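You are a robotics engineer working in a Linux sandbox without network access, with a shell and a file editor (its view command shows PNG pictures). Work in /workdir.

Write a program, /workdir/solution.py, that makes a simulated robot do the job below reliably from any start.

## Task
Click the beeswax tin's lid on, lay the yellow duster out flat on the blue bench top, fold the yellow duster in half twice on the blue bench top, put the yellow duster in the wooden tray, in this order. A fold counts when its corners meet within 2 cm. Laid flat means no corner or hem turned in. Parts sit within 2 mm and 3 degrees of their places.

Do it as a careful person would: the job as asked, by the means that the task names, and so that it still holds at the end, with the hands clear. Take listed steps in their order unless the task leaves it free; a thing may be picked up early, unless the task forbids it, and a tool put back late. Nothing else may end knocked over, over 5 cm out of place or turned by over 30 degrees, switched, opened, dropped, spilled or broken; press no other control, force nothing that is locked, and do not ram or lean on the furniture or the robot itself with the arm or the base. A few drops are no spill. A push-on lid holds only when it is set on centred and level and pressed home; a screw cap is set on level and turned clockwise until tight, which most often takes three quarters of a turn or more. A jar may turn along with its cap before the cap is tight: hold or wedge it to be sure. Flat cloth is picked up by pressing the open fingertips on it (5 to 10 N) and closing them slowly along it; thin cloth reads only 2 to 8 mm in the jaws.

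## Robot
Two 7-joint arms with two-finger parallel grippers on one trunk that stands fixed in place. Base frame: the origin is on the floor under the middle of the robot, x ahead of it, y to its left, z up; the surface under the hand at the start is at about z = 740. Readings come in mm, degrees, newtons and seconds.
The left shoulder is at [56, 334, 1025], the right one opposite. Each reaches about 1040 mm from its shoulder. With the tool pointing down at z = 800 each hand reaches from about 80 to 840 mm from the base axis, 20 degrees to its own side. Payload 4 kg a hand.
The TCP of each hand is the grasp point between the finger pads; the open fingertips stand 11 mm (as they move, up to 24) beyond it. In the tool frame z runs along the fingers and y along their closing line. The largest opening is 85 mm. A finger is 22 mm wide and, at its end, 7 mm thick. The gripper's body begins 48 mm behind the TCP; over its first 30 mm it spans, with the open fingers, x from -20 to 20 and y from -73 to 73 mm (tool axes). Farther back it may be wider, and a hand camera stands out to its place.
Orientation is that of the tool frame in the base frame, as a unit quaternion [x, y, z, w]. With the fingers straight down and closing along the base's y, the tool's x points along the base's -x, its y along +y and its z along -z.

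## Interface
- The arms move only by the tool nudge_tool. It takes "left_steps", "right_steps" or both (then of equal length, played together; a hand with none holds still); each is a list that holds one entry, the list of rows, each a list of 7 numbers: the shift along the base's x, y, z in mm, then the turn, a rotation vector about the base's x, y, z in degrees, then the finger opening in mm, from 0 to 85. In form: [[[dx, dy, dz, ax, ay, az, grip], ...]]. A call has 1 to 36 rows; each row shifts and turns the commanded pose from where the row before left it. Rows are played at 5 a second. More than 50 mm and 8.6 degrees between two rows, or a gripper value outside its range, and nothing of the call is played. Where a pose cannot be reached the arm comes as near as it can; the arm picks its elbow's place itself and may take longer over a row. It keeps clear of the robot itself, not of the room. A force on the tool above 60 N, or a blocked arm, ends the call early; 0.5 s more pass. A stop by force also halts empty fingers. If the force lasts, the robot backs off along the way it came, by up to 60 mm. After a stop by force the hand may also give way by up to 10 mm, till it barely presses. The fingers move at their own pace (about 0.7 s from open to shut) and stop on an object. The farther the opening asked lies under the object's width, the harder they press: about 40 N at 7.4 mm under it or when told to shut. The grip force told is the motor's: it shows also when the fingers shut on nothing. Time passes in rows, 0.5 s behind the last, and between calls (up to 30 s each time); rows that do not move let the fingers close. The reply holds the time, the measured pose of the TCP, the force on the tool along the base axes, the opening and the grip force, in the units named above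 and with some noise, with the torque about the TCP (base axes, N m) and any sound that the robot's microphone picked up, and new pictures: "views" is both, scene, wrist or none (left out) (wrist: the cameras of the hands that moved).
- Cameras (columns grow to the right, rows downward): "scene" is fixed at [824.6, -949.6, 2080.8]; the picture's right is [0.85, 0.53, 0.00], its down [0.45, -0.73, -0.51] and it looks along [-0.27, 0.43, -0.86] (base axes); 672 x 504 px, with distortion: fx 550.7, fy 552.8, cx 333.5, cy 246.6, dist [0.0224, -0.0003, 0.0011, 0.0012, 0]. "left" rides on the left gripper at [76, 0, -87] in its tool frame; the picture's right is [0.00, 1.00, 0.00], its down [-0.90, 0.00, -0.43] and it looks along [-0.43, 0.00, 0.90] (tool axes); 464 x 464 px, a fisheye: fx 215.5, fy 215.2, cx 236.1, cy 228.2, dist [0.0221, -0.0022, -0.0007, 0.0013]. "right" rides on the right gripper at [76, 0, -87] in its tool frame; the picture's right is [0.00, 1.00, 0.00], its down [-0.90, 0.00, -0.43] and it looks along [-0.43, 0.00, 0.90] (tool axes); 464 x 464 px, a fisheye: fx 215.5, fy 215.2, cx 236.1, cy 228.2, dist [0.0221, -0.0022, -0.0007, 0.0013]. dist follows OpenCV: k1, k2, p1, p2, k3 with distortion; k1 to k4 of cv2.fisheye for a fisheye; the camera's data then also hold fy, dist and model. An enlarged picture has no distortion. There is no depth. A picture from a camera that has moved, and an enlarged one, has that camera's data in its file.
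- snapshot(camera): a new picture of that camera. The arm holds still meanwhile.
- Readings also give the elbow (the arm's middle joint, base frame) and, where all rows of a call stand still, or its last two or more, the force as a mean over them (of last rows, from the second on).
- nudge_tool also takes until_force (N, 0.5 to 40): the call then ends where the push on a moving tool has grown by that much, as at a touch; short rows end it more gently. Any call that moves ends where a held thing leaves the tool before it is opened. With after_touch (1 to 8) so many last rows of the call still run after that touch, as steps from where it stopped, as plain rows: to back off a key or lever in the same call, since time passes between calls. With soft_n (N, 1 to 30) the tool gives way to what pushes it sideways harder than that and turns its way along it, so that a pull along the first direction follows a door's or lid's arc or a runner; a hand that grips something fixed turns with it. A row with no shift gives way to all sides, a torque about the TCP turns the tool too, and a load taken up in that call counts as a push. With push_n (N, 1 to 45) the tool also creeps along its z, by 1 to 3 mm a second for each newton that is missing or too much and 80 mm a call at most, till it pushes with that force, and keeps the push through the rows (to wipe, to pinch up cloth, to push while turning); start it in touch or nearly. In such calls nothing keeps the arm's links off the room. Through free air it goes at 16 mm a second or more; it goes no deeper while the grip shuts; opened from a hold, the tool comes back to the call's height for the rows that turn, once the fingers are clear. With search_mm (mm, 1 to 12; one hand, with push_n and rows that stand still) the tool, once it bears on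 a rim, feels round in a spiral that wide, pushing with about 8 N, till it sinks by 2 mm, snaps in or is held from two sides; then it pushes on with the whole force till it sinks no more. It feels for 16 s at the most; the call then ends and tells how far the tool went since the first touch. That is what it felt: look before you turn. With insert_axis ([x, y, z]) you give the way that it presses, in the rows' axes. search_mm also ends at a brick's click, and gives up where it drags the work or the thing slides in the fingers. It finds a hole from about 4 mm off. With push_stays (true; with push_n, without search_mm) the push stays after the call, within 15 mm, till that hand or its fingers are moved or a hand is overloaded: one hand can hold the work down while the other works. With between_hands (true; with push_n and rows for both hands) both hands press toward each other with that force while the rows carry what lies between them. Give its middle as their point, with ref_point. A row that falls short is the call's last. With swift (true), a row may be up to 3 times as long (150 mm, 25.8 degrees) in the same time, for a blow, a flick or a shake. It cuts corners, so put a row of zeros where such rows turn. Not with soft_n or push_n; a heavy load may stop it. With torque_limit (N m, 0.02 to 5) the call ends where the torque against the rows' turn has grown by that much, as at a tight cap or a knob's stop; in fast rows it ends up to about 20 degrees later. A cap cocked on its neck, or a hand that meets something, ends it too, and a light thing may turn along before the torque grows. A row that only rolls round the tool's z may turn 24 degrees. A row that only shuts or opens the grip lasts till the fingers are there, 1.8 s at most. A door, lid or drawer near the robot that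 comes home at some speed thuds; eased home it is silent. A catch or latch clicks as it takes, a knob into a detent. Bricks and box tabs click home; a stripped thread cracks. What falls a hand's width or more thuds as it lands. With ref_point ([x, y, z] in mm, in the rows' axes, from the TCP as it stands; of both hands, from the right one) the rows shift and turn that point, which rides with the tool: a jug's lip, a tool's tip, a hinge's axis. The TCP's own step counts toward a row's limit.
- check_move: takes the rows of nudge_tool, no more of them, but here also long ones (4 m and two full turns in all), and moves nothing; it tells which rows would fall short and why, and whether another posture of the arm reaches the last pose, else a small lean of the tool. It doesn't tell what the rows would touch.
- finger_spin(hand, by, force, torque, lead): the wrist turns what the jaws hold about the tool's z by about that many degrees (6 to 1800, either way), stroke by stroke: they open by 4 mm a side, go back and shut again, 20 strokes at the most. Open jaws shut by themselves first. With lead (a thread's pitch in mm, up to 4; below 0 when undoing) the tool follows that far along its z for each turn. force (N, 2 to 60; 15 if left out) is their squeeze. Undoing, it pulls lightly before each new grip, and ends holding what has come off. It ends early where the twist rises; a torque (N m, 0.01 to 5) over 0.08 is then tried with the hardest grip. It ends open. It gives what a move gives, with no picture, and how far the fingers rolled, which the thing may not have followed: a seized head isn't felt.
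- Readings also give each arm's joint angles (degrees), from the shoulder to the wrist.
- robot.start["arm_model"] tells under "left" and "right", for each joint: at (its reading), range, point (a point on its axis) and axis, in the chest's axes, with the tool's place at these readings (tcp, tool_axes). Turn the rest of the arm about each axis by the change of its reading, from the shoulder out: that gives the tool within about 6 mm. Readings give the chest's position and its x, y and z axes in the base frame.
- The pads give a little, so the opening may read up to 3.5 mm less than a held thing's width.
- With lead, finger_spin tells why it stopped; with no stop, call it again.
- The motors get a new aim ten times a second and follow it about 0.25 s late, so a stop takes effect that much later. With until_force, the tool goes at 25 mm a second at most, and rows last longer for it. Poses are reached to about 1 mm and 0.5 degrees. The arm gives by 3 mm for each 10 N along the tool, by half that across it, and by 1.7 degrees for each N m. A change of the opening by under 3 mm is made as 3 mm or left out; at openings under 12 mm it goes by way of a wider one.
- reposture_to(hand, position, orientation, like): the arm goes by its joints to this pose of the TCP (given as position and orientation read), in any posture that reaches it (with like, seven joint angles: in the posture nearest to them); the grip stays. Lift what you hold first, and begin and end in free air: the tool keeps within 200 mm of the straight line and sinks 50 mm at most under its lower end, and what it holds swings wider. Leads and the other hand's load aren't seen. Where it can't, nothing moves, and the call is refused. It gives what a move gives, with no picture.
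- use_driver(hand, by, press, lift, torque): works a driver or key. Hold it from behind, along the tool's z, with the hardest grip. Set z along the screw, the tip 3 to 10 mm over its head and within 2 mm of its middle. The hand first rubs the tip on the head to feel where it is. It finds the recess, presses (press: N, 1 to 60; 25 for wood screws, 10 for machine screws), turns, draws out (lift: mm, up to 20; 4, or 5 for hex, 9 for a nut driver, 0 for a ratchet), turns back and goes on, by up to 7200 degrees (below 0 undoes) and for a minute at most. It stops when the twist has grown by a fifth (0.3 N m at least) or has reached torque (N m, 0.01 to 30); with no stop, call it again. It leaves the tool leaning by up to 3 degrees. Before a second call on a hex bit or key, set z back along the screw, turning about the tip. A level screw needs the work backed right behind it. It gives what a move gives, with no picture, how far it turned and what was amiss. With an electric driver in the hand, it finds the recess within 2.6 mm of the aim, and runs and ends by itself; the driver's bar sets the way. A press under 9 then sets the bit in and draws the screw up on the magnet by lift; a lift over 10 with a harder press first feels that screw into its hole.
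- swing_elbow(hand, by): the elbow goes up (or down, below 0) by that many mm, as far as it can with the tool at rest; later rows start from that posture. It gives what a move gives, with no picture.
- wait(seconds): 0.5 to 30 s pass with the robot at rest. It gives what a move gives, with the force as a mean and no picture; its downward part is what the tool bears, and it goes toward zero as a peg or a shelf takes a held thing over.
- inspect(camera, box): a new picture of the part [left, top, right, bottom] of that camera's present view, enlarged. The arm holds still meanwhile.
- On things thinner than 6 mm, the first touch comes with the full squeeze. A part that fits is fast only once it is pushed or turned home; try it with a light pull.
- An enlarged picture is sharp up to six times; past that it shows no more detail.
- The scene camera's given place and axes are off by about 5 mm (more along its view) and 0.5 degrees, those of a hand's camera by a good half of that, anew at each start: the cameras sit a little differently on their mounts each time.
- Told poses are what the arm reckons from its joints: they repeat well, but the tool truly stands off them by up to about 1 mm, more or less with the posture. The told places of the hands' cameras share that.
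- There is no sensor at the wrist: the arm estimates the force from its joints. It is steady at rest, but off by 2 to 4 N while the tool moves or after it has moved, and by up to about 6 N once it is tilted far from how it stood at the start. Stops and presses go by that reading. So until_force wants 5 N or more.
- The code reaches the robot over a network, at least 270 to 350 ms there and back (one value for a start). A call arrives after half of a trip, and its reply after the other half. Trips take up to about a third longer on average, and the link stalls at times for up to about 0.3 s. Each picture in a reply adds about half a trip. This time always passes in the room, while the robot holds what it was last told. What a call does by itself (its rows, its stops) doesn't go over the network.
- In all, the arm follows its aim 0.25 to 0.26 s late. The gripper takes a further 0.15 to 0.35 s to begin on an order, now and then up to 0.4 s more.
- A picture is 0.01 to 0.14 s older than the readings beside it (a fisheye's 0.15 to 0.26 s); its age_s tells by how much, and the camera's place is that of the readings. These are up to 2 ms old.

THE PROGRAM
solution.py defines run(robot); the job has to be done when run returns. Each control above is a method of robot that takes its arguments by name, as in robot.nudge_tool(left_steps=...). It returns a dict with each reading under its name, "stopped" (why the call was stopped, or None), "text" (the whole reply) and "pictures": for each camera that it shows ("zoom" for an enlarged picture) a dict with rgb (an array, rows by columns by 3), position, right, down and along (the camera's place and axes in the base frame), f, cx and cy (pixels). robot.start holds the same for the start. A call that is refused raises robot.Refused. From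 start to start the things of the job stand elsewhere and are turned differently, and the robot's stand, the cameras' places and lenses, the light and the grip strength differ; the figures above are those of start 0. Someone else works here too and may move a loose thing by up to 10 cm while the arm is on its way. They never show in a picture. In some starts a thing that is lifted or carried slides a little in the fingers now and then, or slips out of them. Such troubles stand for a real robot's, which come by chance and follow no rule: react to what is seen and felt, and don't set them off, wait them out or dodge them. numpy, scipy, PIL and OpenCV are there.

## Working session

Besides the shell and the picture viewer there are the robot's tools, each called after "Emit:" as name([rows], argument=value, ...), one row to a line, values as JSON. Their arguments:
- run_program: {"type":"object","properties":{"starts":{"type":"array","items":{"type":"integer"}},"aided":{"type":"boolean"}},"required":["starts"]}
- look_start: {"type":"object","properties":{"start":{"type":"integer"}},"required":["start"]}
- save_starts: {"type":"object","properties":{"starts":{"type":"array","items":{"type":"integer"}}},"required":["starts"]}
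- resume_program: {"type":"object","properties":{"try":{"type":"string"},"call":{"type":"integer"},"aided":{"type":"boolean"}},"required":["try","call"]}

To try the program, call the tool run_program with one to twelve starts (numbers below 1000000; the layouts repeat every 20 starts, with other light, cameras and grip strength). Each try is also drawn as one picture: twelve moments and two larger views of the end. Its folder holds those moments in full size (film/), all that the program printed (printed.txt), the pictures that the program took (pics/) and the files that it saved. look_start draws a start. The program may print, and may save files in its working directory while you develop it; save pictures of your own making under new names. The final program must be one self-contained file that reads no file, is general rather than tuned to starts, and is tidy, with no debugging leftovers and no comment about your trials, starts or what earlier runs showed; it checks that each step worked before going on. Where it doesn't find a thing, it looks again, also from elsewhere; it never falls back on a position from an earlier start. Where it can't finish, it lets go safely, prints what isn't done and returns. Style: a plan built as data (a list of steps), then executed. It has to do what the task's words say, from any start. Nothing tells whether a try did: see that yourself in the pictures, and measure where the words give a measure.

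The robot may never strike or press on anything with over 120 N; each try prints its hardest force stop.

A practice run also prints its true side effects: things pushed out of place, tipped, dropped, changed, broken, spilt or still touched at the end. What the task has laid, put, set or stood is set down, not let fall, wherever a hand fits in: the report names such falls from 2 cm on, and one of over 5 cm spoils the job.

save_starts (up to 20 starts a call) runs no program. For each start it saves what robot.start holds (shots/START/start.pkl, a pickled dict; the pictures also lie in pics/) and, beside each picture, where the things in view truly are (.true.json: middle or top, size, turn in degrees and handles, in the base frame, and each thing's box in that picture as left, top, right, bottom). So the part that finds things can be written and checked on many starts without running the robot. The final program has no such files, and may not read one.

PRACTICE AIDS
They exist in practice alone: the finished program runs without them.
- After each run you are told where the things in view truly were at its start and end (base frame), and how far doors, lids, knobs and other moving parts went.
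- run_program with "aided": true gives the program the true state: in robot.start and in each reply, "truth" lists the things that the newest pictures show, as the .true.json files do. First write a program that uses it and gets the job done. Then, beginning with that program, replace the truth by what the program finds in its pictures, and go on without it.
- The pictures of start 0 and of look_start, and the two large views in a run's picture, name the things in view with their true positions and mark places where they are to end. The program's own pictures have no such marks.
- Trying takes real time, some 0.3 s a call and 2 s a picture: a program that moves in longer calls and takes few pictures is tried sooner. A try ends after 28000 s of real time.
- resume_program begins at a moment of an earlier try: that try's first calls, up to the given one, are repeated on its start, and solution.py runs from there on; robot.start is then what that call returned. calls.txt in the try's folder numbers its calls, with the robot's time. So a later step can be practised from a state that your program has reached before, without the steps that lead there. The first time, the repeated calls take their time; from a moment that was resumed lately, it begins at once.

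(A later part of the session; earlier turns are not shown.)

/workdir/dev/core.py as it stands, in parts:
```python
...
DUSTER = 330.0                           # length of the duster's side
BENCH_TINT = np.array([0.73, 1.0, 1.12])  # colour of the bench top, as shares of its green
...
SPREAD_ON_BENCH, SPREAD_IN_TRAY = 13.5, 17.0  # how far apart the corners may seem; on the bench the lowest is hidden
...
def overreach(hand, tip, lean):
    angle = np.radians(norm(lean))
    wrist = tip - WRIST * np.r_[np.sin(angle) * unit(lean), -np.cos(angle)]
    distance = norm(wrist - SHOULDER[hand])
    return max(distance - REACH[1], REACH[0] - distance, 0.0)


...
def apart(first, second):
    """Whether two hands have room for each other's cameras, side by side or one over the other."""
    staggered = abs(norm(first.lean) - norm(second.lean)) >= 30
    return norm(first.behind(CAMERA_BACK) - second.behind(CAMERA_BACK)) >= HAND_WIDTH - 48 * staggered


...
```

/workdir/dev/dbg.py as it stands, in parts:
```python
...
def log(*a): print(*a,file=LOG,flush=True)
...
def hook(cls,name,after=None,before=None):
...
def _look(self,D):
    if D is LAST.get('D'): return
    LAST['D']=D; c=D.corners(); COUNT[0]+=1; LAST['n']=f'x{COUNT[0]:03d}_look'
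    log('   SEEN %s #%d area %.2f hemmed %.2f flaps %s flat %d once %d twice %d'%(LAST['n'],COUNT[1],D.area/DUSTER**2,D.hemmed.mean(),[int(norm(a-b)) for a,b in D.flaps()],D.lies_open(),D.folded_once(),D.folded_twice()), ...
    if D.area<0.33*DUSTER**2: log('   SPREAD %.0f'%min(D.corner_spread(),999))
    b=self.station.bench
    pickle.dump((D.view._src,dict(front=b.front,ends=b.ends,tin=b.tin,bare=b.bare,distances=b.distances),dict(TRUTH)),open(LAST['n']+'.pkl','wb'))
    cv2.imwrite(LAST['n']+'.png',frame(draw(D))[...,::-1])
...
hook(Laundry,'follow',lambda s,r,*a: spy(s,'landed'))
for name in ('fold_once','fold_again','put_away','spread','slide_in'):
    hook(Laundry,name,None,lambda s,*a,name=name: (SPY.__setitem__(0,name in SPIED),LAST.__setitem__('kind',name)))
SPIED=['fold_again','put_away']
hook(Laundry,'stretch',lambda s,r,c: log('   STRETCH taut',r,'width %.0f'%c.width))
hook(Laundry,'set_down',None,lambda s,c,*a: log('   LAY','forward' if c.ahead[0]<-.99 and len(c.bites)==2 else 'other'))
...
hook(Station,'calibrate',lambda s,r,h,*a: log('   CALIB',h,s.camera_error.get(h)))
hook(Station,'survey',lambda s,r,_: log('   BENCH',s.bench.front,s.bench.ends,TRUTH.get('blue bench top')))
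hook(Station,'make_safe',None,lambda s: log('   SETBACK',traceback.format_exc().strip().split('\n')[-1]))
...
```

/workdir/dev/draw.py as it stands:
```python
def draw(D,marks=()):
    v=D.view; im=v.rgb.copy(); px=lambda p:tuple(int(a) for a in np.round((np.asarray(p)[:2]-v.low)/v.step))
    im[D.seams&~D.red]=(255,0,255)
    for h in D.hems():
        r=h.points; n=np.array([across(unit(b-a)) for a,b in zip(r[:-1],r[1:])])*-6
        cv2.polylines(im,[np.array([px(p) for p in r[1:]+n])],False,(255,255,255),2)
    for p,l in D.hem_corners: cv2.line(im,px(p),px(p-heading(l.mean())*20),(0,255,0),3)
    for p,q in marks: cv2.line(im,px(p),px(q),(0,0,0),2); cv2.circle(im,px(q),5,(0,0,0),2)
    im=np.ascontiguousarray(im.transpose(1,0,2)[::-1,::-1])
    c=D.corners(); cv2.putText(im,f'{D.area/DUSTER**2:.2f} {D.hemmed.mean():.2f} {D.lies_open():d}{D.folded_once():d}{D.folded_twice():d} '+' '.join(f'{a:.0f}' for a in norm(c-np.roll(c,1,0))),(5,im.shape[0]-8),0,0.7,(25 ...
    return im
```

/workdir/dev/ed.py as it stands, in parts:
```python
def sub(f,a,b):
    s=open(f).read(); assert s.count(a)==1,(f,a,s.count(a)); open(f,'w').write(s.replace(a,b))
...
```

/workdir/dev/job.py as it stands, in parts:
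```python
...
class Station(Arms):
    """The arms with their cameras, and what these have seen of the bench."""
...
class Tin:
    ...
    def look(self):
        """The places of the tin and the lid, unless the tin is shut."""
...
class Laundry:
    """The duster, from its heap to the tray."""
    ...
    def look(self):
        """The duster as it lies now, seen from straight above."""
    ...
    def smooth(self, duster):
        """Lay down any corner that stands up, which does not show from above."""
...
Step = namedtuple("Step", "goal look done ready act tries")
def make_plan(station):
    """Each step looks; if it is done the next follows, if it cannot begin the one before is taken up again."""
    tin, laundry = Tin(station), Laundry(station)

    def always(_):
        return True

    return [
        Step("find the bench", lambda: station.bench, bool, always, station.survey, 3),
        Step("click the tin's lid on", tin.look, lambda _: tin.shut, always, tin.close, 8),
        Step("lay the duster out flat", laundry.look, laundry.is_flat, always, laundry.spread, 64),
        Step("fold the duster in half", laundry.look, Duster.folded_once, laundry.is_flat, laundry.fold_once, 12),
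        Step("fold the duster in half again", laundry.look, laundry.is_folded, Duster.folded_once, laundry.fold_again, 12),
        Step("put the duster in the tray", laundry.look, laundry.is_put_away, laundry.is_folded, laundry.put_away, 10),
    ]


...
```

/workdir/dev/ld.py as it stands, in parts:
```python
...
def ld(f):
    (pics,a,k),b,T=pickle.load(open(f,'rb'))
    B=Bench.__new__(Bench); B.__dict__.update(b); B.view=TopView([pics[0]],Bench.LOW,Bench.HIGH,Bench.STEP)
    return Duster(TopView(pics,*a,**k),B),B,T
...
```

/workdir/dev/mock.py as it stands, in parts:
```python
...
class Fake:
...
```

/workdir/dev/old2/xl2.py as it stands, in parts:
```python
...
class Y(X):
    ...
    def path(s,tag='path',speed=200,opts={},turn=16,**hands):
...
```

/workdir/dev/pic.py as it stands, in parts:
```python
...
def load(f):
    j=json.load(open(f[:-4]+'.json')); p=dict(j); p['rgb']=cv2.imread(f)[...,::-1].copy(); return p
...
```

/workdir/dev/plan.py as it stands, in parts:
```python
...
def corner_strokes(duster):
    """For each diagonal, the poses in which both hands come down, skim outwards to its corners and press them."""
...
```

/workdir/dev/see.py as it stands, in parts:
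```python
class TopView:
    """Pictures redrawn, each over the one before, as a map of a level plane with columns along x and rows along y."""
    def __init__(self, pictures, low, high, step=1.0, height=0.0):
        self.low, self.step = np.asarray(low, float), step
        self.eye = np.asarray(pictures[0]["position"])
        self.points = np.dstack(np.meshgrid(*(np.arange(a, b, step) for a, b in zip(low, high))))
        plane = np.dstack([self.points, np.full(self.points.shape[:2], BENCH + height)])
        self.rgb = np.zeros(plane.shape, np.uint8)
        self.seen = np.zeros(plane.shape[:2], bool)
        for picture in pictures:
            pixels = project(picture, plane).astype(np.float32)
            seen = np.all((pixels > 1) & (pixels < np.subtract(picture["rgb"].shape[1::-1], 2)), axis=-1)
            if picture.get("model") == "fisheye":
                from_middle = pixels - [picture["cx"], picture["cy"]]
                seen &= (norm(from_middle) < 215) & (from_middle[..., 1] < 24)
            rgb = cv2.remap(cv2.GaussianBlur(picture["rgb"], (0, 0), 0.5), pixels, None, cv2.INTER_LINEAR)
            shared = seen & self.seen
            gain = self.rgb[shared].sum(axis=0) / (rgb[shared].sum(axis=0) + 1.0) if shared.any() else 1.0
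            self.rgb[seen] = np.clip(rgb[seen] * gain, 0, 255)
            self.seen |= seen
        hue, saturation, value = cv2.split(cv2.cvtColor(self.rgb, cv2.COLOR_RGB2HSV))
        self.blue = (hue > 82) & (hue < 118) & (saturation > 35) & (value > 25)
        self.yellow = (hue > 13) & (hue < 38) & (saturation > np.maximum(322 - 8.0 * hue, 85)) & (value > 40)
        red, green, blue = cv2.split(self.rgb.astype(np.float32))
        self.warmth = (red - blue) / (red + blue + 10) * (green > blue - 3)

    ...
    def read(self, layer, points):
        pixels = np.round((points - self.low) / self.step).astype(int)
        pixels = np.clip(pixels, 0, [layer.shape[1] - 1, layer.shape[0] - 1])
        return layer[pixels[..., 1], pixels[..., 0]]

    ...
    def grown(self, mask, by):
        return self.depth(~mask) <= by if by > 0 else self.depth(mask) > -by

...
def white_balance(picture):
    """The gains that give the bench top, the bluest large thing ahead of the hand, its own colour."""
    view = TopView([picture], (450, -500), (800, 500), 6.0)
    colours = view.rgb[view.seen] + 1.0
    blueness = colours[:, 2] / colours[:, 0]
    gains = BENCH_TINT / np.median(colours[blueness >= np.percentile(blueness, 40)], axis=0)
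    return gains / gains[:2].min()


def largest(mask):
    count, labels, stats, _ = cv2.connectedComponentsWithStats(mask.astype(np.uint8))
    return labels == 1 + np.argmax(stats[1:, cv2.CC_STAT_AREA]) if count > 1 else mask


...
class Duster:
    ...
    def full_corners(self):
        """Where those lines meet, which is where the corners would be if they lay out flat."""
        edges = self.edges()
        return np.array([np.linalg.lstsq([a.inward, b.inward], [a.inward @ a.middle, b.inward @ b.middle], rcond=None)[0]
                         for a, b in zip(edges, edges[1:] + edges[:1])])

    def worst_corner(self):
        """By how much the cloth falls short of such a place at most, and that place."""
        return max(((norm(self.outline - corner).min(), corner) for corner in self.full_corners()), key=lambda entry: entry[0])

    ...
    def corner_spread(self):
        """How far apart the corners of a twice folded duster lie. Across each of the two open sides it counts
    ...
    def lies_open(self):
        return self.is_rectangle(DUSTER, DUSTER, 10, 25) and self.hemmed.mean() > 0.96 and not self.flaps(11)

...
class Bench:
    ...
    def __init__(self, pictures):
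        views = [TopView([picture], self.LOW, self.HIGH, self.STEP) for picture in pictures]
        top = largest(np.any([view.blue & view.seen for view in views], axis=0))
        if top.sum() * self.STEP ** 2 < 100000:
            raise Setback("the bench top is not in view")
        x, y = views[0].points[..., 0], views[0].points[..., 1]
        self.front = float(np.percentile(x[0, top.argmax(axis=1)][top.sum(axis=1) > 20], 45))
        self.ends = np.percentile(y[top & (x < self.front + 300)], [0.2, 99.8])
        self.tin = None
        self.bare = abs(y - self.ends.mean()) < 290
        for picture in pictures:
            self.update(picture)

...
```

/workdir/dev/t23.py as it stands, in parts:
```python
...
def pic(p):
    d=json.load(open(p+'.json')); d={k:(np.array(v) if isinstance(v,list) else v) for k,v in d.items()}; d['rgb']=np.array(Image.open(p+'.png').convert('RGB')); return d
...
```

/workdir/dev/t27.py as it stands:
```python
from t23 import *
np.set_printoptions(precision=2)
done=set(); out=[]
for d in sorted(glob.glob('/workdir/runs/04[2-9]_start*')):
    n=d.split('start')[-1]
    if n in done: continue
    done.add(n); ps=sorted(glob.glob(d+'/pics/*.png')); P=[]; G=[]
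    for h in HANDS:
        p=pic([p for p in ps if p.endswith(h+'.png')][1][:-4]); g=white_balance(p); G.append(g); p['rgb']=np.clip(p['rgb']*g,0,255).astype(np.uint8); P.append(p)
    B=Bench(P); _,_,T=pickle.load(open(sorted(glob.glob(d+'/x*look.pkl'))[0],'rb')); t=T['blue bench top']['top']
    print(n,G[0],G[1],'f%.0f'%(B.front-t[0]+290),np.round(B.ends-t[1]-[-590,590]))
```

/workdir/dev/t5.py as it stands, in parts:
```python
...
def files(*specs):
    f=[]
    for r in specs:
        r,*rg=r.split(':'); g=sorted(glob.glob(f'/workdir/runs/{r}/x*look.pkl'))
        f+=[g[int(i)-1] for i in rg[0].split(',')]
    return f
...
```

```bash
cd /workdir/dev; cat > e5.py <<'E'
from ed import *
sub('see.py','''    colours = view.rgb[view.seen] + 1.0
    blueness = colours[:, 2] / colours[:, 0]
    gains = BENCH_TINT / np.median(colours[blueness >= np.percentile(blueness, 40)], axis=0)
''','''    colours = view.rgb[view.seen & (view.rgb.max(axis=-1) > 50)] + 1.0
    blueness = colours[:, 2] / colours[:, 0]
    gains = BENCH_TINT / np.median(colours[blueness >= 0.88 * np.percentile(blueness, 90)], axis=0)
''')
sub('see.py','''        top = largest(np.any([view.blue & view.seen for view in views], axis=0))
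''','''        top = np.any([view.blue & view.seen for view in views], axis=0)
        top = largest(views[0].grown(views[0].grown(top, -10), 10))
''')
sub('see.py','(saturation > 35) & (value > 25)','(saturation > 48) & (value > 25)')
E
python3 e5.py; ./mk.sh core.py see.py plan.py job.py draw.py; python3 t27.py
cat > t29.py <<'E'
from t23 import *
np.set_printoptions(precision=2)
done=set()
for d in sorted(glob.glob('/workdir/runs/04[4-9]_start*')):
    n=d.split('start')[-1]
    ps=sorted(glob.glob(d+'/pics/*.png'))
    g=white_balance(pic([p for p in ps if p.endswith('left.png')][1][:-4]))
    S=[]
    for f in sorted(glob.glob(d+'/x*look.pkl'))[::3]:
        (pics,a,k),b,T=pickle.load(open(f,'rb'))
        pics=[dict(p,rgb=np.clip(p['rgb']*g,0,255).astype(np.uint8)) for p in pics]
        v=TopView(pics[:1],(b['front']+20,-200),(b['front']+400,200),4.0)
        h,s,val=cv2.split(cv2.cvtColor(v.rgb,cv2.COLOR_RGB2HSV)); m=v.grown((h>70)&(h<125)&v.seen,-10)
        S.append(np.percentile(s[m],[0.5,5,50]))
    print(n,np.min(S,axis=0))
E
python3 t29.py
```

```text
0 [1.   1.02 1.05] [1.   1.   1.05] f-4 [-6.  6.]
1 [1.   1.02 1.04] [1.   1.01 1.03] f-8 [-4.  4.]
10 [1.02 1.   0.96] [1.01 1.   0.97] f-6 [-10.   6.]
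11 [1.   1.02 1.02] [1.02 1.   0.99] f-4 [92.  8.]
13 [1.   1.03 1.07] [1.   1.03 1.03] f-8 [8. 8.]
14 [1.01 1.   0.99] [1.08 1.   0.95] f-6 [358.   6.]
18 [1.05 1.   0.96] [1.03 1.   0.98] f-6 [51. 10.]
19 [1.01 1.   1.02] [1.   1.04 1.08] f-8 [-6. 10.]
2 [1.01 1.   1.  ] [1.08 1.   0.96] f-6 [102.  10.]
3 [1.04 1.   0.95] [1.03 1.   0.96] f-10 [12.  8.]
4 [1.   1.02 1.05] [1.   1.02 1.03] f-8 [-6. 10.]
8 [1.   1.07 1.14] [1.   1.   1.05] f-8 [-8.  4.]
12 [1.01 1.   0.97] [1.01 1.   0.95] f-4 [-2.  6.]
16 [1.   1.01 1.01] [1.   1.02 1.02] f-6 [-8.  4.]
17 [1.   1.02 1.02] [1.03 1.   0.97] f-6 [0. 4.]
5 [1.01 1.   0.98] [1.02 1.   0.96] f-4 [-10.  14.]
6 [1.01 1.   1.01] [1.   1.05 1.07] f-6 [588.   4.]
9 [1.02 1.   1.  ] [1.   1.   1.02] f-12 [262.   6.]
23 [1.03 1.   1.  ] [1.03 1.   1.  ] f-6 [52.  4.]
24 [1.01 1.   1.03] [1.   1.01 1.04] f-8 [-10.   6.]
25 [1.02 1.   1.01] [1.   1.01 1.02] f-8 [-10.   2.]
26 [1. 1. 1.] [1.   1.06 1.09] f-10 [584.   4.]
27 [1.   1.01 1.03] [1.   1.01 1.02] f-4 [-4.  0.]
28 [1.05 1.   0.98] [1.02 1.   0.98] f-8 [-4.  8.]
30 [1.   1.   1.04] [1.   1.08 1.17] f-6 [2. 6.]
31 [1.   1.01 1.01] [1.04 1.   0.95] f-4 [104.   0.]
33 [1.02 1.   0.97] [1.   1.   0.95] f-8 [0. 8.]
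34 [1.   1.01 1.02] [1.   1.02 1.05] f-10 [362.   6.]
35 [1.   1.1  1.19] [1.   1.02 1.06] f-10 [-8. 12.]
38 [1.   1.01 0.98] [1.   1.01 1.01] f-6 [66. 10.]
40 [1.   1.01 1.  ] [1.   1.04 1.06] f-4 [-2.  6.]
41 [1.   1.   0.99] [1.   1.02 1.01] f-4 [408.   4.]
42 [1.02 1.   1.01] [1.03 1.   1.  ] f-10 [98.  6.]
43 [1.   1.04 1.08] [1.   1.01 1.02] f-6 [-4.  4.]
44 [1.   1.03 1.02] [1.   1.05 1.06] f-8 [-2.  6.]
45 [1.   1.02 1.03] [1.01 1.   1.04] f-8 [-2.  2.]
46 [1.   1.06 1.16] [1.   1.02 1.05] f-6 [588.   8.]
47 [1.   1.03 1.06] [1.   1.05 1.09] f-8 [12.  8.]
48 [1.   1.04 1.06] [1.06 1.   0.97] f-12 [-8.  8.]
49 [1.   1.04 1.1 ] [1.01 1.   1.04] f-8 [270.   6.]
50 [1.   1.   1.02] [1.   1.12 1.19] f-6 [-2.  6.]
51 [1.05 1.   0.97] [1.   1.01 1.01] f-8 [0. 8.]
52 [1.02 1.   0.95] [1.02 1.   1.02] f-8 [-6.  6.]
53 [1.   1.01 0.98] [1.   1.06 1.07] f-8 [257.   4.]
54 [1.   1.01 1.02] [1.   1.03 1.04] f-6 [358.   6.]
55 [1.   1.03 1.07] [1.   1.04 1.06] f-10 [-8.  8.]
56 [1.   1.01 1.04] [1.   1.02 1.1 ] f-6 [-8.  4.]
57 [1.   1.   1.03] [1.01 1.   1.02] f-14 [-4. 12.]
58 [1.   1.   1.02] [1. 1. 1.] f-6 [58.  2.]
59 [1.   1.04 1.02] [1.   1.   0.95] f-8 [-6.  2.]
60 [1.05 1.   0.97] [1.26 1.   0.88] f-8 [-2.  6.]
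61 [1.   1.   1.03] [1.   1.02 1.04] f-8 [4. 4.]
62 [1.01 1.   1.02] [1.   1.03 1.08] f-10 [98. 10.]
63 [1.   1.03 1.05] [1.02 1.   0.98] f-10 [-8. 12.]
23 [72.49 79.   86.  ]
24 [75. 79. 85.]
25 [73. 78. 84.]
26 [62. 66. 73.]
27 [75. 80. 86.]
28 [74.42 81.   86.  ]
30 [76. 81. 87.]
31 [38.11 84.   90.  ]
33 [72. 78. 85.]
34 [71. 76. 82.]
35 [70. 78. 85.]
38 [71.46 80.   86.  ]
40 [78. 82. 88.]
41 [69.7 78.  84. ]
42 [71. 78. 86.]
43 [73. 79. 87.]
44 [74. 79. 85.]
45 [72. 79. 85.]
46 [71. 77. 83.]
47 [73.95 78.   84.  ]
48 [73. 79. 85.]
49 [77. 80. 85.]
50 [76. 81. 88.]
51 [65.52 84.   90.  ]
52 [61.97 67.   74.  ]
53 [65.82 80.   88.  ]
54 [69.53 77.   83.  ]
55 [70.22 77.   84.  ]
56 [62. 66. 73.]
57 [72. 77. 82.]
58 [73.04 82.   88.  ]
59 [72. 79. 86.]
60 [10. 75. 87.]
61 [63.56 79.   84.  ]
62 [63. 68. 74.]
63 [70. 77. 83.]
```

```bash
cd /workdir/dev; python3 - <<'E'
from ed import *
sub('see.py','''        top = largest(views[0].grown(views[0].grown(top, -10), 10))
''','''        top = largest(top) & views[0].grown(views[0].grown(top, -6), 6)
''')
E
./mk.sh core.py see.py plan.py job.py draw.py; python3 t27.py | awk '{print $1, $(NF-2), $(NF-1), $NF}' | tr '\n' ';'; grep -n "ends" core.py see.py plan.py job.py | grep -v "^plan.py.*ends\[" | grep "bench\.\|self\.ends"
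```

```text
0 f-4 [-6. 6.];1 f-8 [-4. 4.];10 f-6 [-10. 6.];11 f-4 [4. 8.];13 f-8 [8. 8.];14 f-6 [-14. 6.];18 [ 2. 10.];19 f-8 [-6. 10.];2 f-6 [-6. 10.];3 f-10 [0. 8.];4 f-8 [-6. 10.];8 f-8 [-8. 4.];12 f-4 [-2. 6.];16 f-6 [-8. 4.];17 f-6 [0. 4.];5 f-4 [-10. 14.];6 f-6 [-8. 4.];9 f-12 [2. 6.];23 f-6 [-12. 4.];24 f-8 [-10. 6.];25 f-8 [-10. 2.];26 f-10 [-4. 4.];27 f-4 [-4. 0.];28 f-8 [-4. 8.];30 f-6 [2. 6.];31 f-4 [-4. 0.];33 f-8 [0. 8.];34 f-10 [-2. 6.];35 f-10 [-8. 12.];38 f-6 [62. 10.];40 f-4 [-2. 6.];41 f-4 [-8. 4.];42 f-10 [-6. 6.];43 f-6 [-4. 4.];44 f-8 [-2. 6.];45 f-8 [-2. 2.];46 f-6 [-8. 8.];47 f-8 [9. 8.];48 f-12 [-8. 8.];49 f-8 [-6. 6.];50 f-6 [-2. 6.];51 f-8 [0. 8.];52 f-8 [-6. 6.];53 f-8 [4. 4.];54 f-6 [-10. 6.];55 f-10 [-8. 8.];56 f-6 [-8. 4.];57 f-14 [-4. 12.];58 f-6 [-2. 2.];59 f-8 [-6. 2.];60 f-8 [-2. 6.];61 f-8 [4. 4.];62 f-10 [-3. 10.];63 f-10 [-8. 12.];see.py:365:        self.ends = np.percentile(y[top & (x < self.front + 300)], [0.2, 99.8])
see.py:367:        self.bare = abs(y - self.ends.mean()) < 290
see.py:373:        return np.array([self.front + back, self.ends.mean() + aside])
see.py:378:        return np.min([x - self.front, self.front + BENCH_DEPTH - x, y - self.ends[0], self.ends[1] - y], axis=0)
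```

```bash
cd /workdir/dev; python3 t20.py 046 | head -70; cat t20.py
```

```text
046_start52 010 fold 1: top-bottom x 0 => 7
046_start52 011   fold 2 length [-2.  7. -0. -5.] out [ 0. -4.  3.  0.] z [746. 743. 742. 741.] => 13 seen 7
046_start52 012      tray turn -89 length [-15.   5.   4.   5.] out [ 6. -4.  0. -2.] change [-13.  -2.   4.  10.] side change [ 6. -1. -3. -3.] z [748. 749. 747. 746.] => 23 seen 24
046_start52 013         stroke len -14 3.5 moved len [-13. -13. -13. -13.] side [0. 1. 1. 1.] z [748. 750. 747. 746.] => 23 seen 23
046_start52 014         stroke side -10 3.5 moved len [2. 1. 1. 1.] side [ -9.  -9. -10. -10.] z [748. 750. 747. 746.] => 24 seen 26
046_start52 015         stroke len 10 8.0 moved len [8. 8. 8. 8.] side [-3. -4. -3. -3.] z [748. 749. 747. 746.] => 24 seen 26
046_start52 016         stroke side 10 8.0 moved len [-1. -1. -1. -1.] side [7. 8. 8. 8.] z [748. 749. 747. 746.] => 24 seen 23
046_start53 006 fold 1: top-bottom x 16 => 27
046_start53 010 fold 1: top-bottom x -4 => 13
046_start53 011   fold 2 length [ -7.  -6.  28. -15.] out [ 15.  -5. -28.  18.] z [748. 752. 741. 744.] => 63 seen 75
046_start54 005 fold 1: top-bottom x 0 => 1
046_start54 006   fold 2 length [ -3.  -3.  19. -13.] out [  8.   8. -22.   6.] z [746. 745. 747. 741.] => 44 seen 46
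046_start54 011 fold 1: top-bottom x 2 => 12
046_start54 012   fold 2 length [-3. -2. 15. -9.] out [  7.   5. -14.   2.] z [753. 741. 741. 742.] => 30 seen 24
046_start54 013         stroke len -10 3.5 moved len [-7. -8. -8. -8.] side [1. 0. 1. 1.] z [752. 741. 741. 742.] => 30 seen 26
046_start54 014         stroke side 10 3.5 moved len [-2. -3. -1. -2.] side [8. 8. 8. 7.] z [753. 741. 741. 742.] => 30 seen 27
046_start54 015      tray turn -94 length [-20.  -4.  17.   7.] out [ 14.   4. -11.  -6.] change [-16.  -3.   2.  16.] side change [ 8. -2.  2. -8.] z [758. 746. 746. 746.] => 46 seen 37
046_start54 016         stroke len -14 3.5 moved len [-12. -13. -12. -12.] side [0. 0. 1. 1.] z [757. 746. 746. 746.] => 47 seen 35
046_start54 017         stroke side -10 3.5 moved len [2. 2. 2. 2.] side [-9. -9. -9. -9.] z [758. 746. 746. 747.] => 47 seen 35
046_start54 018         stroke len 10 8.0 moved len [9. 9. 8. 9.] side [-2. -2. -3. -3.] z [758. 746. 746. 747.] => 47 seen 34
046_start54 019         stroke side 10 8.0 moved len [-3. -2. -1. -2.] side [6. 6. 7. 7.] z [756. 746. 746. 746.] => 46 seen 33
046_start56 007 fold 1: top-bottom x 4 => 11
046_start56 008   fold 2 length [-11.   6.   5.  -1.] out [14. -8. -5. -1.] z [749. 742. 742. 741.] => 29 seen 28
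046_start56 009         stroke len -10 3.5 moved len [-14. -11. -10. -11.] side [5. 2. 3. 2.] z [748. 742. 742. 741.] => 24 seen 23
046_start56 010         stroke side 10 3.5 moved len [-3. -3. -2. -2.] side [7. 6. 8. 9.] z [747. 743. 742. 741.] => 23 seen 23
046_start56 011      tray turn -88 length [-11.   4.   4.   4.] out [12. -4. -4. -4.] change [-4. -2.  1.  6.] side change [-1.  2.  1. -2.] z [755. 751. 749. 746.] => 23 seen 39
046_start56 012         stroke len -14 3.5 moved len [-13. -11. -13. -13.] side [5. 2. 1. 1.] z [759. 750. 749. 746.] => 23 seen 38
046_start56 013         stroke side -10 3.5 moved len [2. 0. 2. 2.] side [-11. -10. -10. -10.] z [755. 750. 749. 746.] => 21 seen 37
046_start56 014         stroke len 10 8.0 moved len [9. 9. 8. 8.] side [-3. -4. -3. -3.] z [755. 750. 749. 746.] => 22 seen 35
046_start56 015         stroke side 10 8.0 moved len [-2. -1. -1.  0.] side [5. 6. 6. 6.] z [755. 750. 749. 746.] => 21 seen 41
046_start57 006 fold 1: top-bottom x -2 => 4
046_start57 007   fold 2 length [ 3.  1.  3. -7.] out [ 2. -2. -2.  2.] z [744. 743. 741. 741.] => 11 seen 7
046_start57 008      tray turn -95 length [-4. -5. -3. 11.] out [ 3. -1. -0. -1.] change [-7. -6. -6. 18.] side change [-0.  0.  2. -2.] z [751. 749. 748. 746.] => 16 seen 16
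046_start57 009         stroke len -14 8.0 moved len [-13. -13. -13. -13.] side [0. 0. 0. 0.] z [751. 749. 748. 746.] => 16 seen 16
046_start57 010         stroke side -10 8.0 moved len [0. 0. 0. 0.] side [-8. -9. -8. -8.] z [751. 749. 748. 746.] => 16 seen 15
046_start57 011         stroke len 10 3.5 moved len [10.  9.  9.  9.] side [-2. -1. -2. -2.] z [751. 749. 748. 746.] => 17 seen 16
046_start57 012         stroke side 10 3.5 moved len [-4. -3. -3. -3.] side [9. 8. 9. 9.] z [751. 749. 748. 746.] => 16 seen 15
046_start58 006 fold 1: top-bottom x -4 => 8
046_start58 007   fold 2 length [-3.  6.  3. -7.] out [ 2. -2. -4.  5.] z [751. 746. 741. 741.] => 16 seen 5
046_start58 008      tray turn -90 length [-3.  4.  1. -3.] out [ 0. -2. -2.  4.] change [ 0. -2. -2.  4.] side change [-1.  1.  2. -1.] z [758. 752. 746. 746.] => 13 seen 5
046_start58 009         stroke len -14 3.5 moved len [-13. -13. -13. -14.] side [1. 1. 2. 1.] z [758. 752. 747. 746.] => 12 seen 5
046_start58 010         stroke side -10 3.5 moved len [2. 2. 2. 2.] side [ -8.  -9. -10.  -9.] z [758. 752. 747. 746.] => 13 seen 11
046_start58 011         stroke len 10 8.0 moved len [9. 9. 9. 9.] side [-3. -3. -2. -2.] z [758. 752. 747. 746.] => 12 seen 11
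046_start58 012         stroke side 10 8.0 moved len [-1. -1. -1. -1.] side [7. 8. 7. 7.] z [758. 752. 747. 746.] => 12 seen 5
046_start61 007 fold 1: top-bottom x 6 => 30
046_start61 008   fold 2 length [  6.   6.   4. -15.] out [-2. -3. -1.  7.] z [745. 743. 743. 741.] => 23 seen 13
046_start61 009      tray turn -94 length [ 2.  4.  0. -6.] out [-2. -4.  0.  6.] change [-3. -2. -3.  9.] side change [-1. -1.  1. -0.] z [753. 751. 750. 746.] => 14 seen 10
046_start61 010         stroke len -14 8.0 moved len [-13. -13. -13. -13.] side [-1. -1. -1. -2.] z [753. 751. 750. 746.] => 15 seen 11
046_start61 011         stroke side -10 8.0 moved len [-1. -1. -1. -2.] side [-10. -10. -10.  -9.] z [753. 751. 750. 746.] => 14 seen 10
046_start61 012         stroke len 10 3.5 moved len [8. 8. 8. 8.] side [-1. -1. -1. -1.] z [752. 751. 750. 746.] => 14 seen 10
046_start61 013         stroke side 10 3.5 moved len [-2. -2. -2. -2.] side [11. 11. 10. 10.] z [753. 751. 751. 746.] => 14 seen 10
046_start62 009 fold 1: top-bottom x 2 => 3
046_start62 010   fold 2 length [ 7.  8. -6. -8.] out [ 4.  4. -8. -2.] z [748. 741. 742. 741.] => 19 seen 12
046_start62 011      tray turn -97 length [ 0. -2. -1.  2.] out [ 6.  8. -8. -6.] change [-6. -9.  5. 10.] side change [ 1.  2. -0. -3.] z [755. 746. 748. 746.] => 17 seen 24
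046_start62 012         stroke len -14 3.5 moved len [-14. -14. -14. -14.] side [ 0. -1. -1. -1.] z [756. 746. 748. 746.] => 16 seen 25
046_start62 013         stroke side -10 3.5 moved len [ 1. -0. -0.  0.] side [-10. -10. -10.  -9.] z [754. 746. 748. 746.] => 16 seen 26
046_start62 014         stroke len 10 8.0 moved len [11. 11. 11. 10.] side [-3. -3. -3. -3.] z [756. 746. 748. 746.] => 16 seen 29
046_start62 015         stroke side 10 8.0 moved len [ 1. -0. -0. -0.] side [8. 8. 8. 8.] z [756. 746. 748. 746.] => 16 seen 27
046_start63 009 fold 1: top-bottom x 5 => 17
046_start63 010   fold 2 length [ -5.  19.  -3. -10.] out [-10.  -5.   6.   9.] z [768. 748. 741. 741.] => 33 seen 16
046_start63 011         stroke len -10 8.0 moved len [-6. -9. -8. -8.] side [ 2. -1.  0. -1.] z [768. 746. 741. 741.] => 36 seen 16
046_start63 012         stroke side 10 8.0 moved len [-3. -2. -2. -3.] side [6. 6. 5. 6.] z [768. 746. 741. 741.] => 35 seen 15
046_start63 013      tray turn -86 length [-18.  14.   0.   3.] out [-18.  -8.  12.  14.] change [-10.  -5.   3.  12.] side change [-6. -3.  5.  4.] z [780. 760. 748. 746.] => 51 seen 42
046_start63 014         stroke len -14 8.0 moved len [-22. -14. -14. -13.] side [-0.  1. -0. -0.] z [766. 757. 748. 746.] => 40 seen 72
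046_start63 015         stroke side -10 8.0 moved len [0. 1. 2. 2.] side [-10. -10.  -9.  -9.] z [764. 756. 748. 746.] => 38 seen 72
046_start63 016         stroke len 10 3.5 moved len [10. 10. 10. 10.] side [-3. -2. -2. -2.] z [765. 757. 748. 746.] => 38 seen 71
046_start63 017         stroke side 10 3.5 moved len [-3. -3. -3. -3.] side [7. 8. 8. 8.] z [764. 753. 748. 746.] => 36 seen 70
import re,glob,ast,numpy as np,sys
np.set_printoptions(precision=0,suppress=True,linewidth=200)
def cl(l): return np.array(ast.literal_eval(l.split('cloth ')[1].split(' top')[0]),float)
def mx(c): return np.linalg.norm(c[:,None]-c[None],axis=-1).max()
for run in sys.argv[1:]:
  for d in sorted(glob.glob(f'/workdir/runs/{run}_start*')):
    L=open(d+'/log.txt').read().split('\n'); cur=None; order=None
    for i,l in enumerate(L):
        if 'cloth [[' in l and 'SEEN' in L[i-1]: cur=cl(l); n=L[i-1].split()[1][1:4]
        if 'CARRY' not in l and 'STROKE' not in l: continue
        kind=l.split()[1]; j=next((k for k in range(i,len(L)) if 'SEEN' in L[k]),None)
        if j is None: continue
        res3=cl(L[j+1]); res=res3[:,:2]; sp=L[j+2].split()[-1] if 'SPREAD' in L[j+2] else ''
        if 'STROKE' in l and order:
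            tr=np.array(re.search(r'trail \[(.*?)\]',l)[1].split(),float); sd=np.array(re.search(r'side \[(.*?)\]',l.split('trail')[1])[1].split(),float)
            ch=(res-cur[:,:2])[order]
            print(d[-11:],n,'        stroke',*l.split()[1:4],'moved len',ch@tr,'side',ch@sd,'z',res3[order,2],'=> %.0f'%mx(res3),'seen',sp); continue
        if kind not in('fold_once','fold_again','put_away'): continue
        turn=float(l.split()[3]); a=np.radians(turn); Rm=np.array([[np.cos(a),-np.sin(a)],[np.sin(a),np.cos(a)]])
        t=(cur[:,:2]-cur[:,:2].mean(0))@Rm.T; D=np.linalg.norm(res[:,None]-res[None],axis=-1)
        if kind=='fold_once':
            outer=t[:,0]<0; print(d[-11:],n,'fold 1: top-bottom x %.0f'%(res[outer,0].mean()-res[~outer,0].mean()),'=> %.0f'%np.sort(D,axis=1)[:,1].max())
        elif kind=='fold_again':
            up=t[:,0]<0; side=(1 if turn<0 else -1)
            try: order=[int(np.flatnonzero((up==u)&(outer==o))[0]) for u,o in((1,1),(1,0),(0,0),(0,1))]
            except IndexError: continue
            e=(res-res.mean(0))[order]*[-1,side]
            print(d[-11:],n,'  fold 2 length',e[:,0],'out',e[:,1],'z',res3[order,2],'=> %.0f'%mx(res3),'seen',sp)
        elif order:
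            e=(res-res.mean(0))[order]; b=t[order]
            print(d[-11:],n,'     tray turn %.0f'%turn,'length',e[:,1],'out',e[:,0],'change',(e-b)[:,1],'side change',(e-b)[:,0],'z',res3[order,2],'=> %.0f'%mx(res3),'seen',sp)
```

```bash
cd /workdir/dev; python3 - <<'E'
from ed import *
sub('job.py','''laundry.put_away, 10),
''','''laundry.put_away, 10),
        Step("have the fold's corners meet", laundry.look, lambda duster: duster.corner_spread() < SPREAD_IN_TRAY, always, None, 0),
''')
sub('dbg.py',"'spread','slide_in'):","'spread','slide_in','smooth'):")
sub('dbg.py',"    if D.area<0.33*DUSTER**2: log(","    if D.area>0.8*DUSTER**2: log('   WORST',D.worst_corner(),self.last)\n    if D.area<0.33*DUSTER**2: log(")
sub('dbg.py',"hook(Laundry,'stretch',","hook(Laundry,'smooth',None,lambda s,D: log('   CARRY smooth turn 0 width 0'))\nhook(Laundry,'stretch',")
sub('dbg.py',"s.bench.ends,TRUTH","s.bench.ends,s.gains,TRUTH")
open('big.py','w').write("CAP[0]=720\n")
E
./mk.sh core.py see.py plan.py job.py draw.py; python3 - <<'E'
import sys; sys.path.insert(0,'/workdir/dev')
import mock
from mock import *
mock.V=1
for spec in ('046_start52:9','046_start53:5','046_start62:8'):
    f=files(spec)[0]; D,B,T=ld(f); R=Fake(pickle.load(open(f,'rb'))[0][0][0]); st=Station(R); st.bench=B; L=Laundry(st)
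    print(spec,B.front,D.lies_open(),D.worst_corner(),D.full_corners().ravel()); L.smooth(D); print(R.n*.2)
    for s in corner_strokes(D):
        for ps in s[::4]: print('  ',*[f'{h} {p.tip} y{p.yaw:.0f} l{p.lean} o{overreach(h,p.tip,p.lean):.0f}' for h,p in ps.items()], apart(*ps.values()))
E
```

```text
046_start52:9 330.0 False (np.float64(5.649962272946684), array([325.,  99.])) [ 602. -236.  601.  102.  325.   99.  324. -234.]
     left [364.  53. 798.] g14 right [ 564. -190.  798.] g14 {'swift': True}
     left [364.  53. 769.] g14 right [ 564. -190.  769.] g14 {'until_force': 8.0}
     left [332.  91. 769.] g14 right [ 595. -228.  769.] g14 {'until_force': 8.0}
     left [332.  92. 761.] g14 right [ 596. -229.  761.] g14 {'until_force': 8.0}
     left [332.  92. 761.] g14 right [ 596. -229.  761.] g14 {'push_n': 7.5}
     left [313. 115. 841.] g14 right [ 615. -252.  841.] g14 {}
     left [563.  55. 798.] g14 right [ 363. -188.  798.] g14 {'swift': True}
     left [563.  55. 769.] g14 right [ 363. -188.  769.] g14 {'until_force': 8.0}
     left [594.  93. 769.] g14 right [ 331. -225.  769.] g14 {'until_force': 8.0}
     left [594.  94. 761.] g14 right [ 331. -226.  761.] g14 {'until_force': 8.0}
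     left [594.  94. 761.] g14 right [ 331. -226.  761.] g14 {'push_n': 7.5}
     left [613. 117. 841.] g14 right [ 311. -249.  841.] g14 {}
25.0
   left [364.  53. 850.] y-42 l[0. 0.] o0 right [ 564. -190.  850.] y16 l[0. 0.] o0 True
   left [332.  92. 738.] y-41 l[0. 0.] o0 right [ 596. -229.  738.] y11 l[0. 0.] o0 True
   left [563.  55. 850.] y-29 l[0. 0.] o0 right [ 363. -188.  850.] y25 l[0. 0.] o0 True
   left [594.  94. 738.] y-24 l[0. 0.] o0 right [ 331. -226.  738.] y21 l[0. 0.] o0 True
046_start53:5 426.0 False (np.float64(5.721843839476212), array([687., 118.])) [ 684. -212.  687.  118.  423.  120.  424. -212.]
     left [460.  73. 798.] g14 right [ 647. -165.  798.] g14 {'swift': True}
     left [460.  73. 769.] g14 right [ 647. -165.  769.] g14 {'until_force': 8.0}
     left [430. 111. 769.] g14 right [ 678. -204.  769.] g14 {'until_force': 8.0}
     left [429. 112. 761.] g14 right [ 678. -205.  761.] g14 {'until_force': 8.0}
     left [429. 112. 761.] g14 right [ 678. -205.  761.] g14 {'push_n': 7.5}
     left [411. 136. 841.] g14 right [ 697. -228.  841.] g14 {}
     left [649.  72. 798.] g14 right [ 461. -164.  798.] g14 {'swift': True}
     left [649.  72. 769.] g14 right [ 461. -164.  769.] g14 {'until_force': 8.0}
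     left [680. 110. 769.] g14 right [ 431. -203.  769.] g14 {'until_force': 8.0}
     left [681. 111. 761.] g14 right [ 430. -204.  761.] g14 {'until_force': 8.0}
     left [681. 111. 761.] g14 right [ 430. -204.  761.] g14 {'push_n': 7.5}
     left [700. 134. 841.] g14 right [ 412. -227.  841.] g14 {}
25.0
   left [460.  73. 850.] y-33 l[0. 0.] o0 right [ 647. -165.  850.] y16 l[0. 0.] o0 True
   left [429. 112. 738.] y-31 l[0. 0.] o0 right [ 678. -205.  738.] y11 l[0. 0.] o0 True
   left [649.  72. 850.] y-24 l[0. 0.] o0 right [ 461. -164.  850.] y22 l[0. 0.] o0 True
   left [681. 111. 738.] y-19 l[0. 0.] o0 right [ 430. -204.  738.] y19 l[0. 0.] o0 True
046_start62:8 378.0 False (np.float64(25.015066874017897), array([641.,  95.])) [ 648. -249.  641.   95.  370.   73.  376. -250.]
     left [410.  28. 798.] g14 right [ 609. -203.  798.] g14 {'swift': True}
     left [410.  28. 769.] g14 right [ 609. -203.  769.] g14 {'until_force': 8.0}
     left [378.  65. 769.] g14 right [ 641. -240.  769.] g14 {'until_force': 8.0}
     left [377.  66. 761.] g14 right [ 641. -241.  761.] g14 {'until_force': 8.0}
     left [377.  66. 761.] g14 right [ 641. -241.  761.] g14 {'push_n': 7.5}
     left [357.  88. 841.] g14 right [ 661. -264.  841.] g14 {}
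     left [605.  47. 798.] g14 right [ 413. -203.  798.] g14 {'swift': True}
     left [605.  47. 769.] g14 right [ 413. -203.  769.] g14 {'until_force': 8.0}
     left [634.  86. 769.] g14 right [ 383. -241.  769.] g14 {'until_force': 8.0}
     left [635.  87. 761.] g14 right [ 382. -242.  761.] g14 {'until_force': 8.0}
     left [635.  87. 761.] g14 right [ 382. -242.  761.] g14 {'push_n': 7.5}
     left [653. 111. 841.] g14 right [ 364. -266.  841.] g14 {}
25.200000000000003
   left [410.  28. 850.] y-41 l[0. 0.] o0 right [ 609. -203.  850.] y13 l[0. 0.] o0 True
   left [377.  66. 738.] y-40 l[0. 0.] o0 right [ 641. -241.  738.] y9 l[0. 0.] o0 True
   left [605.  47. 850.] y-27 l[0. 0.] o0 right [ 413. -203.  850.] y20 l[0. 0.] o0 True
   left [635.  87. 738.] y-23 l[0. 0.] o0 right [ 382. -242.  738.] y15 l[0. 0.] o0 True
```

```bash
cd /workdir/dev; mkdir -p old9; cp core.py see.py plan.py job.py dbg.py big.py old9/; ./mk.sh core.py see.py plan.py job.py draw.py dbg.py big.py; python3 -m pyflakes ../solution.py 2>/dev/null | head; python3 -c "import ast;ast.parse(open('/workdir/solution.py').read())"
```

```text
(no output)
```

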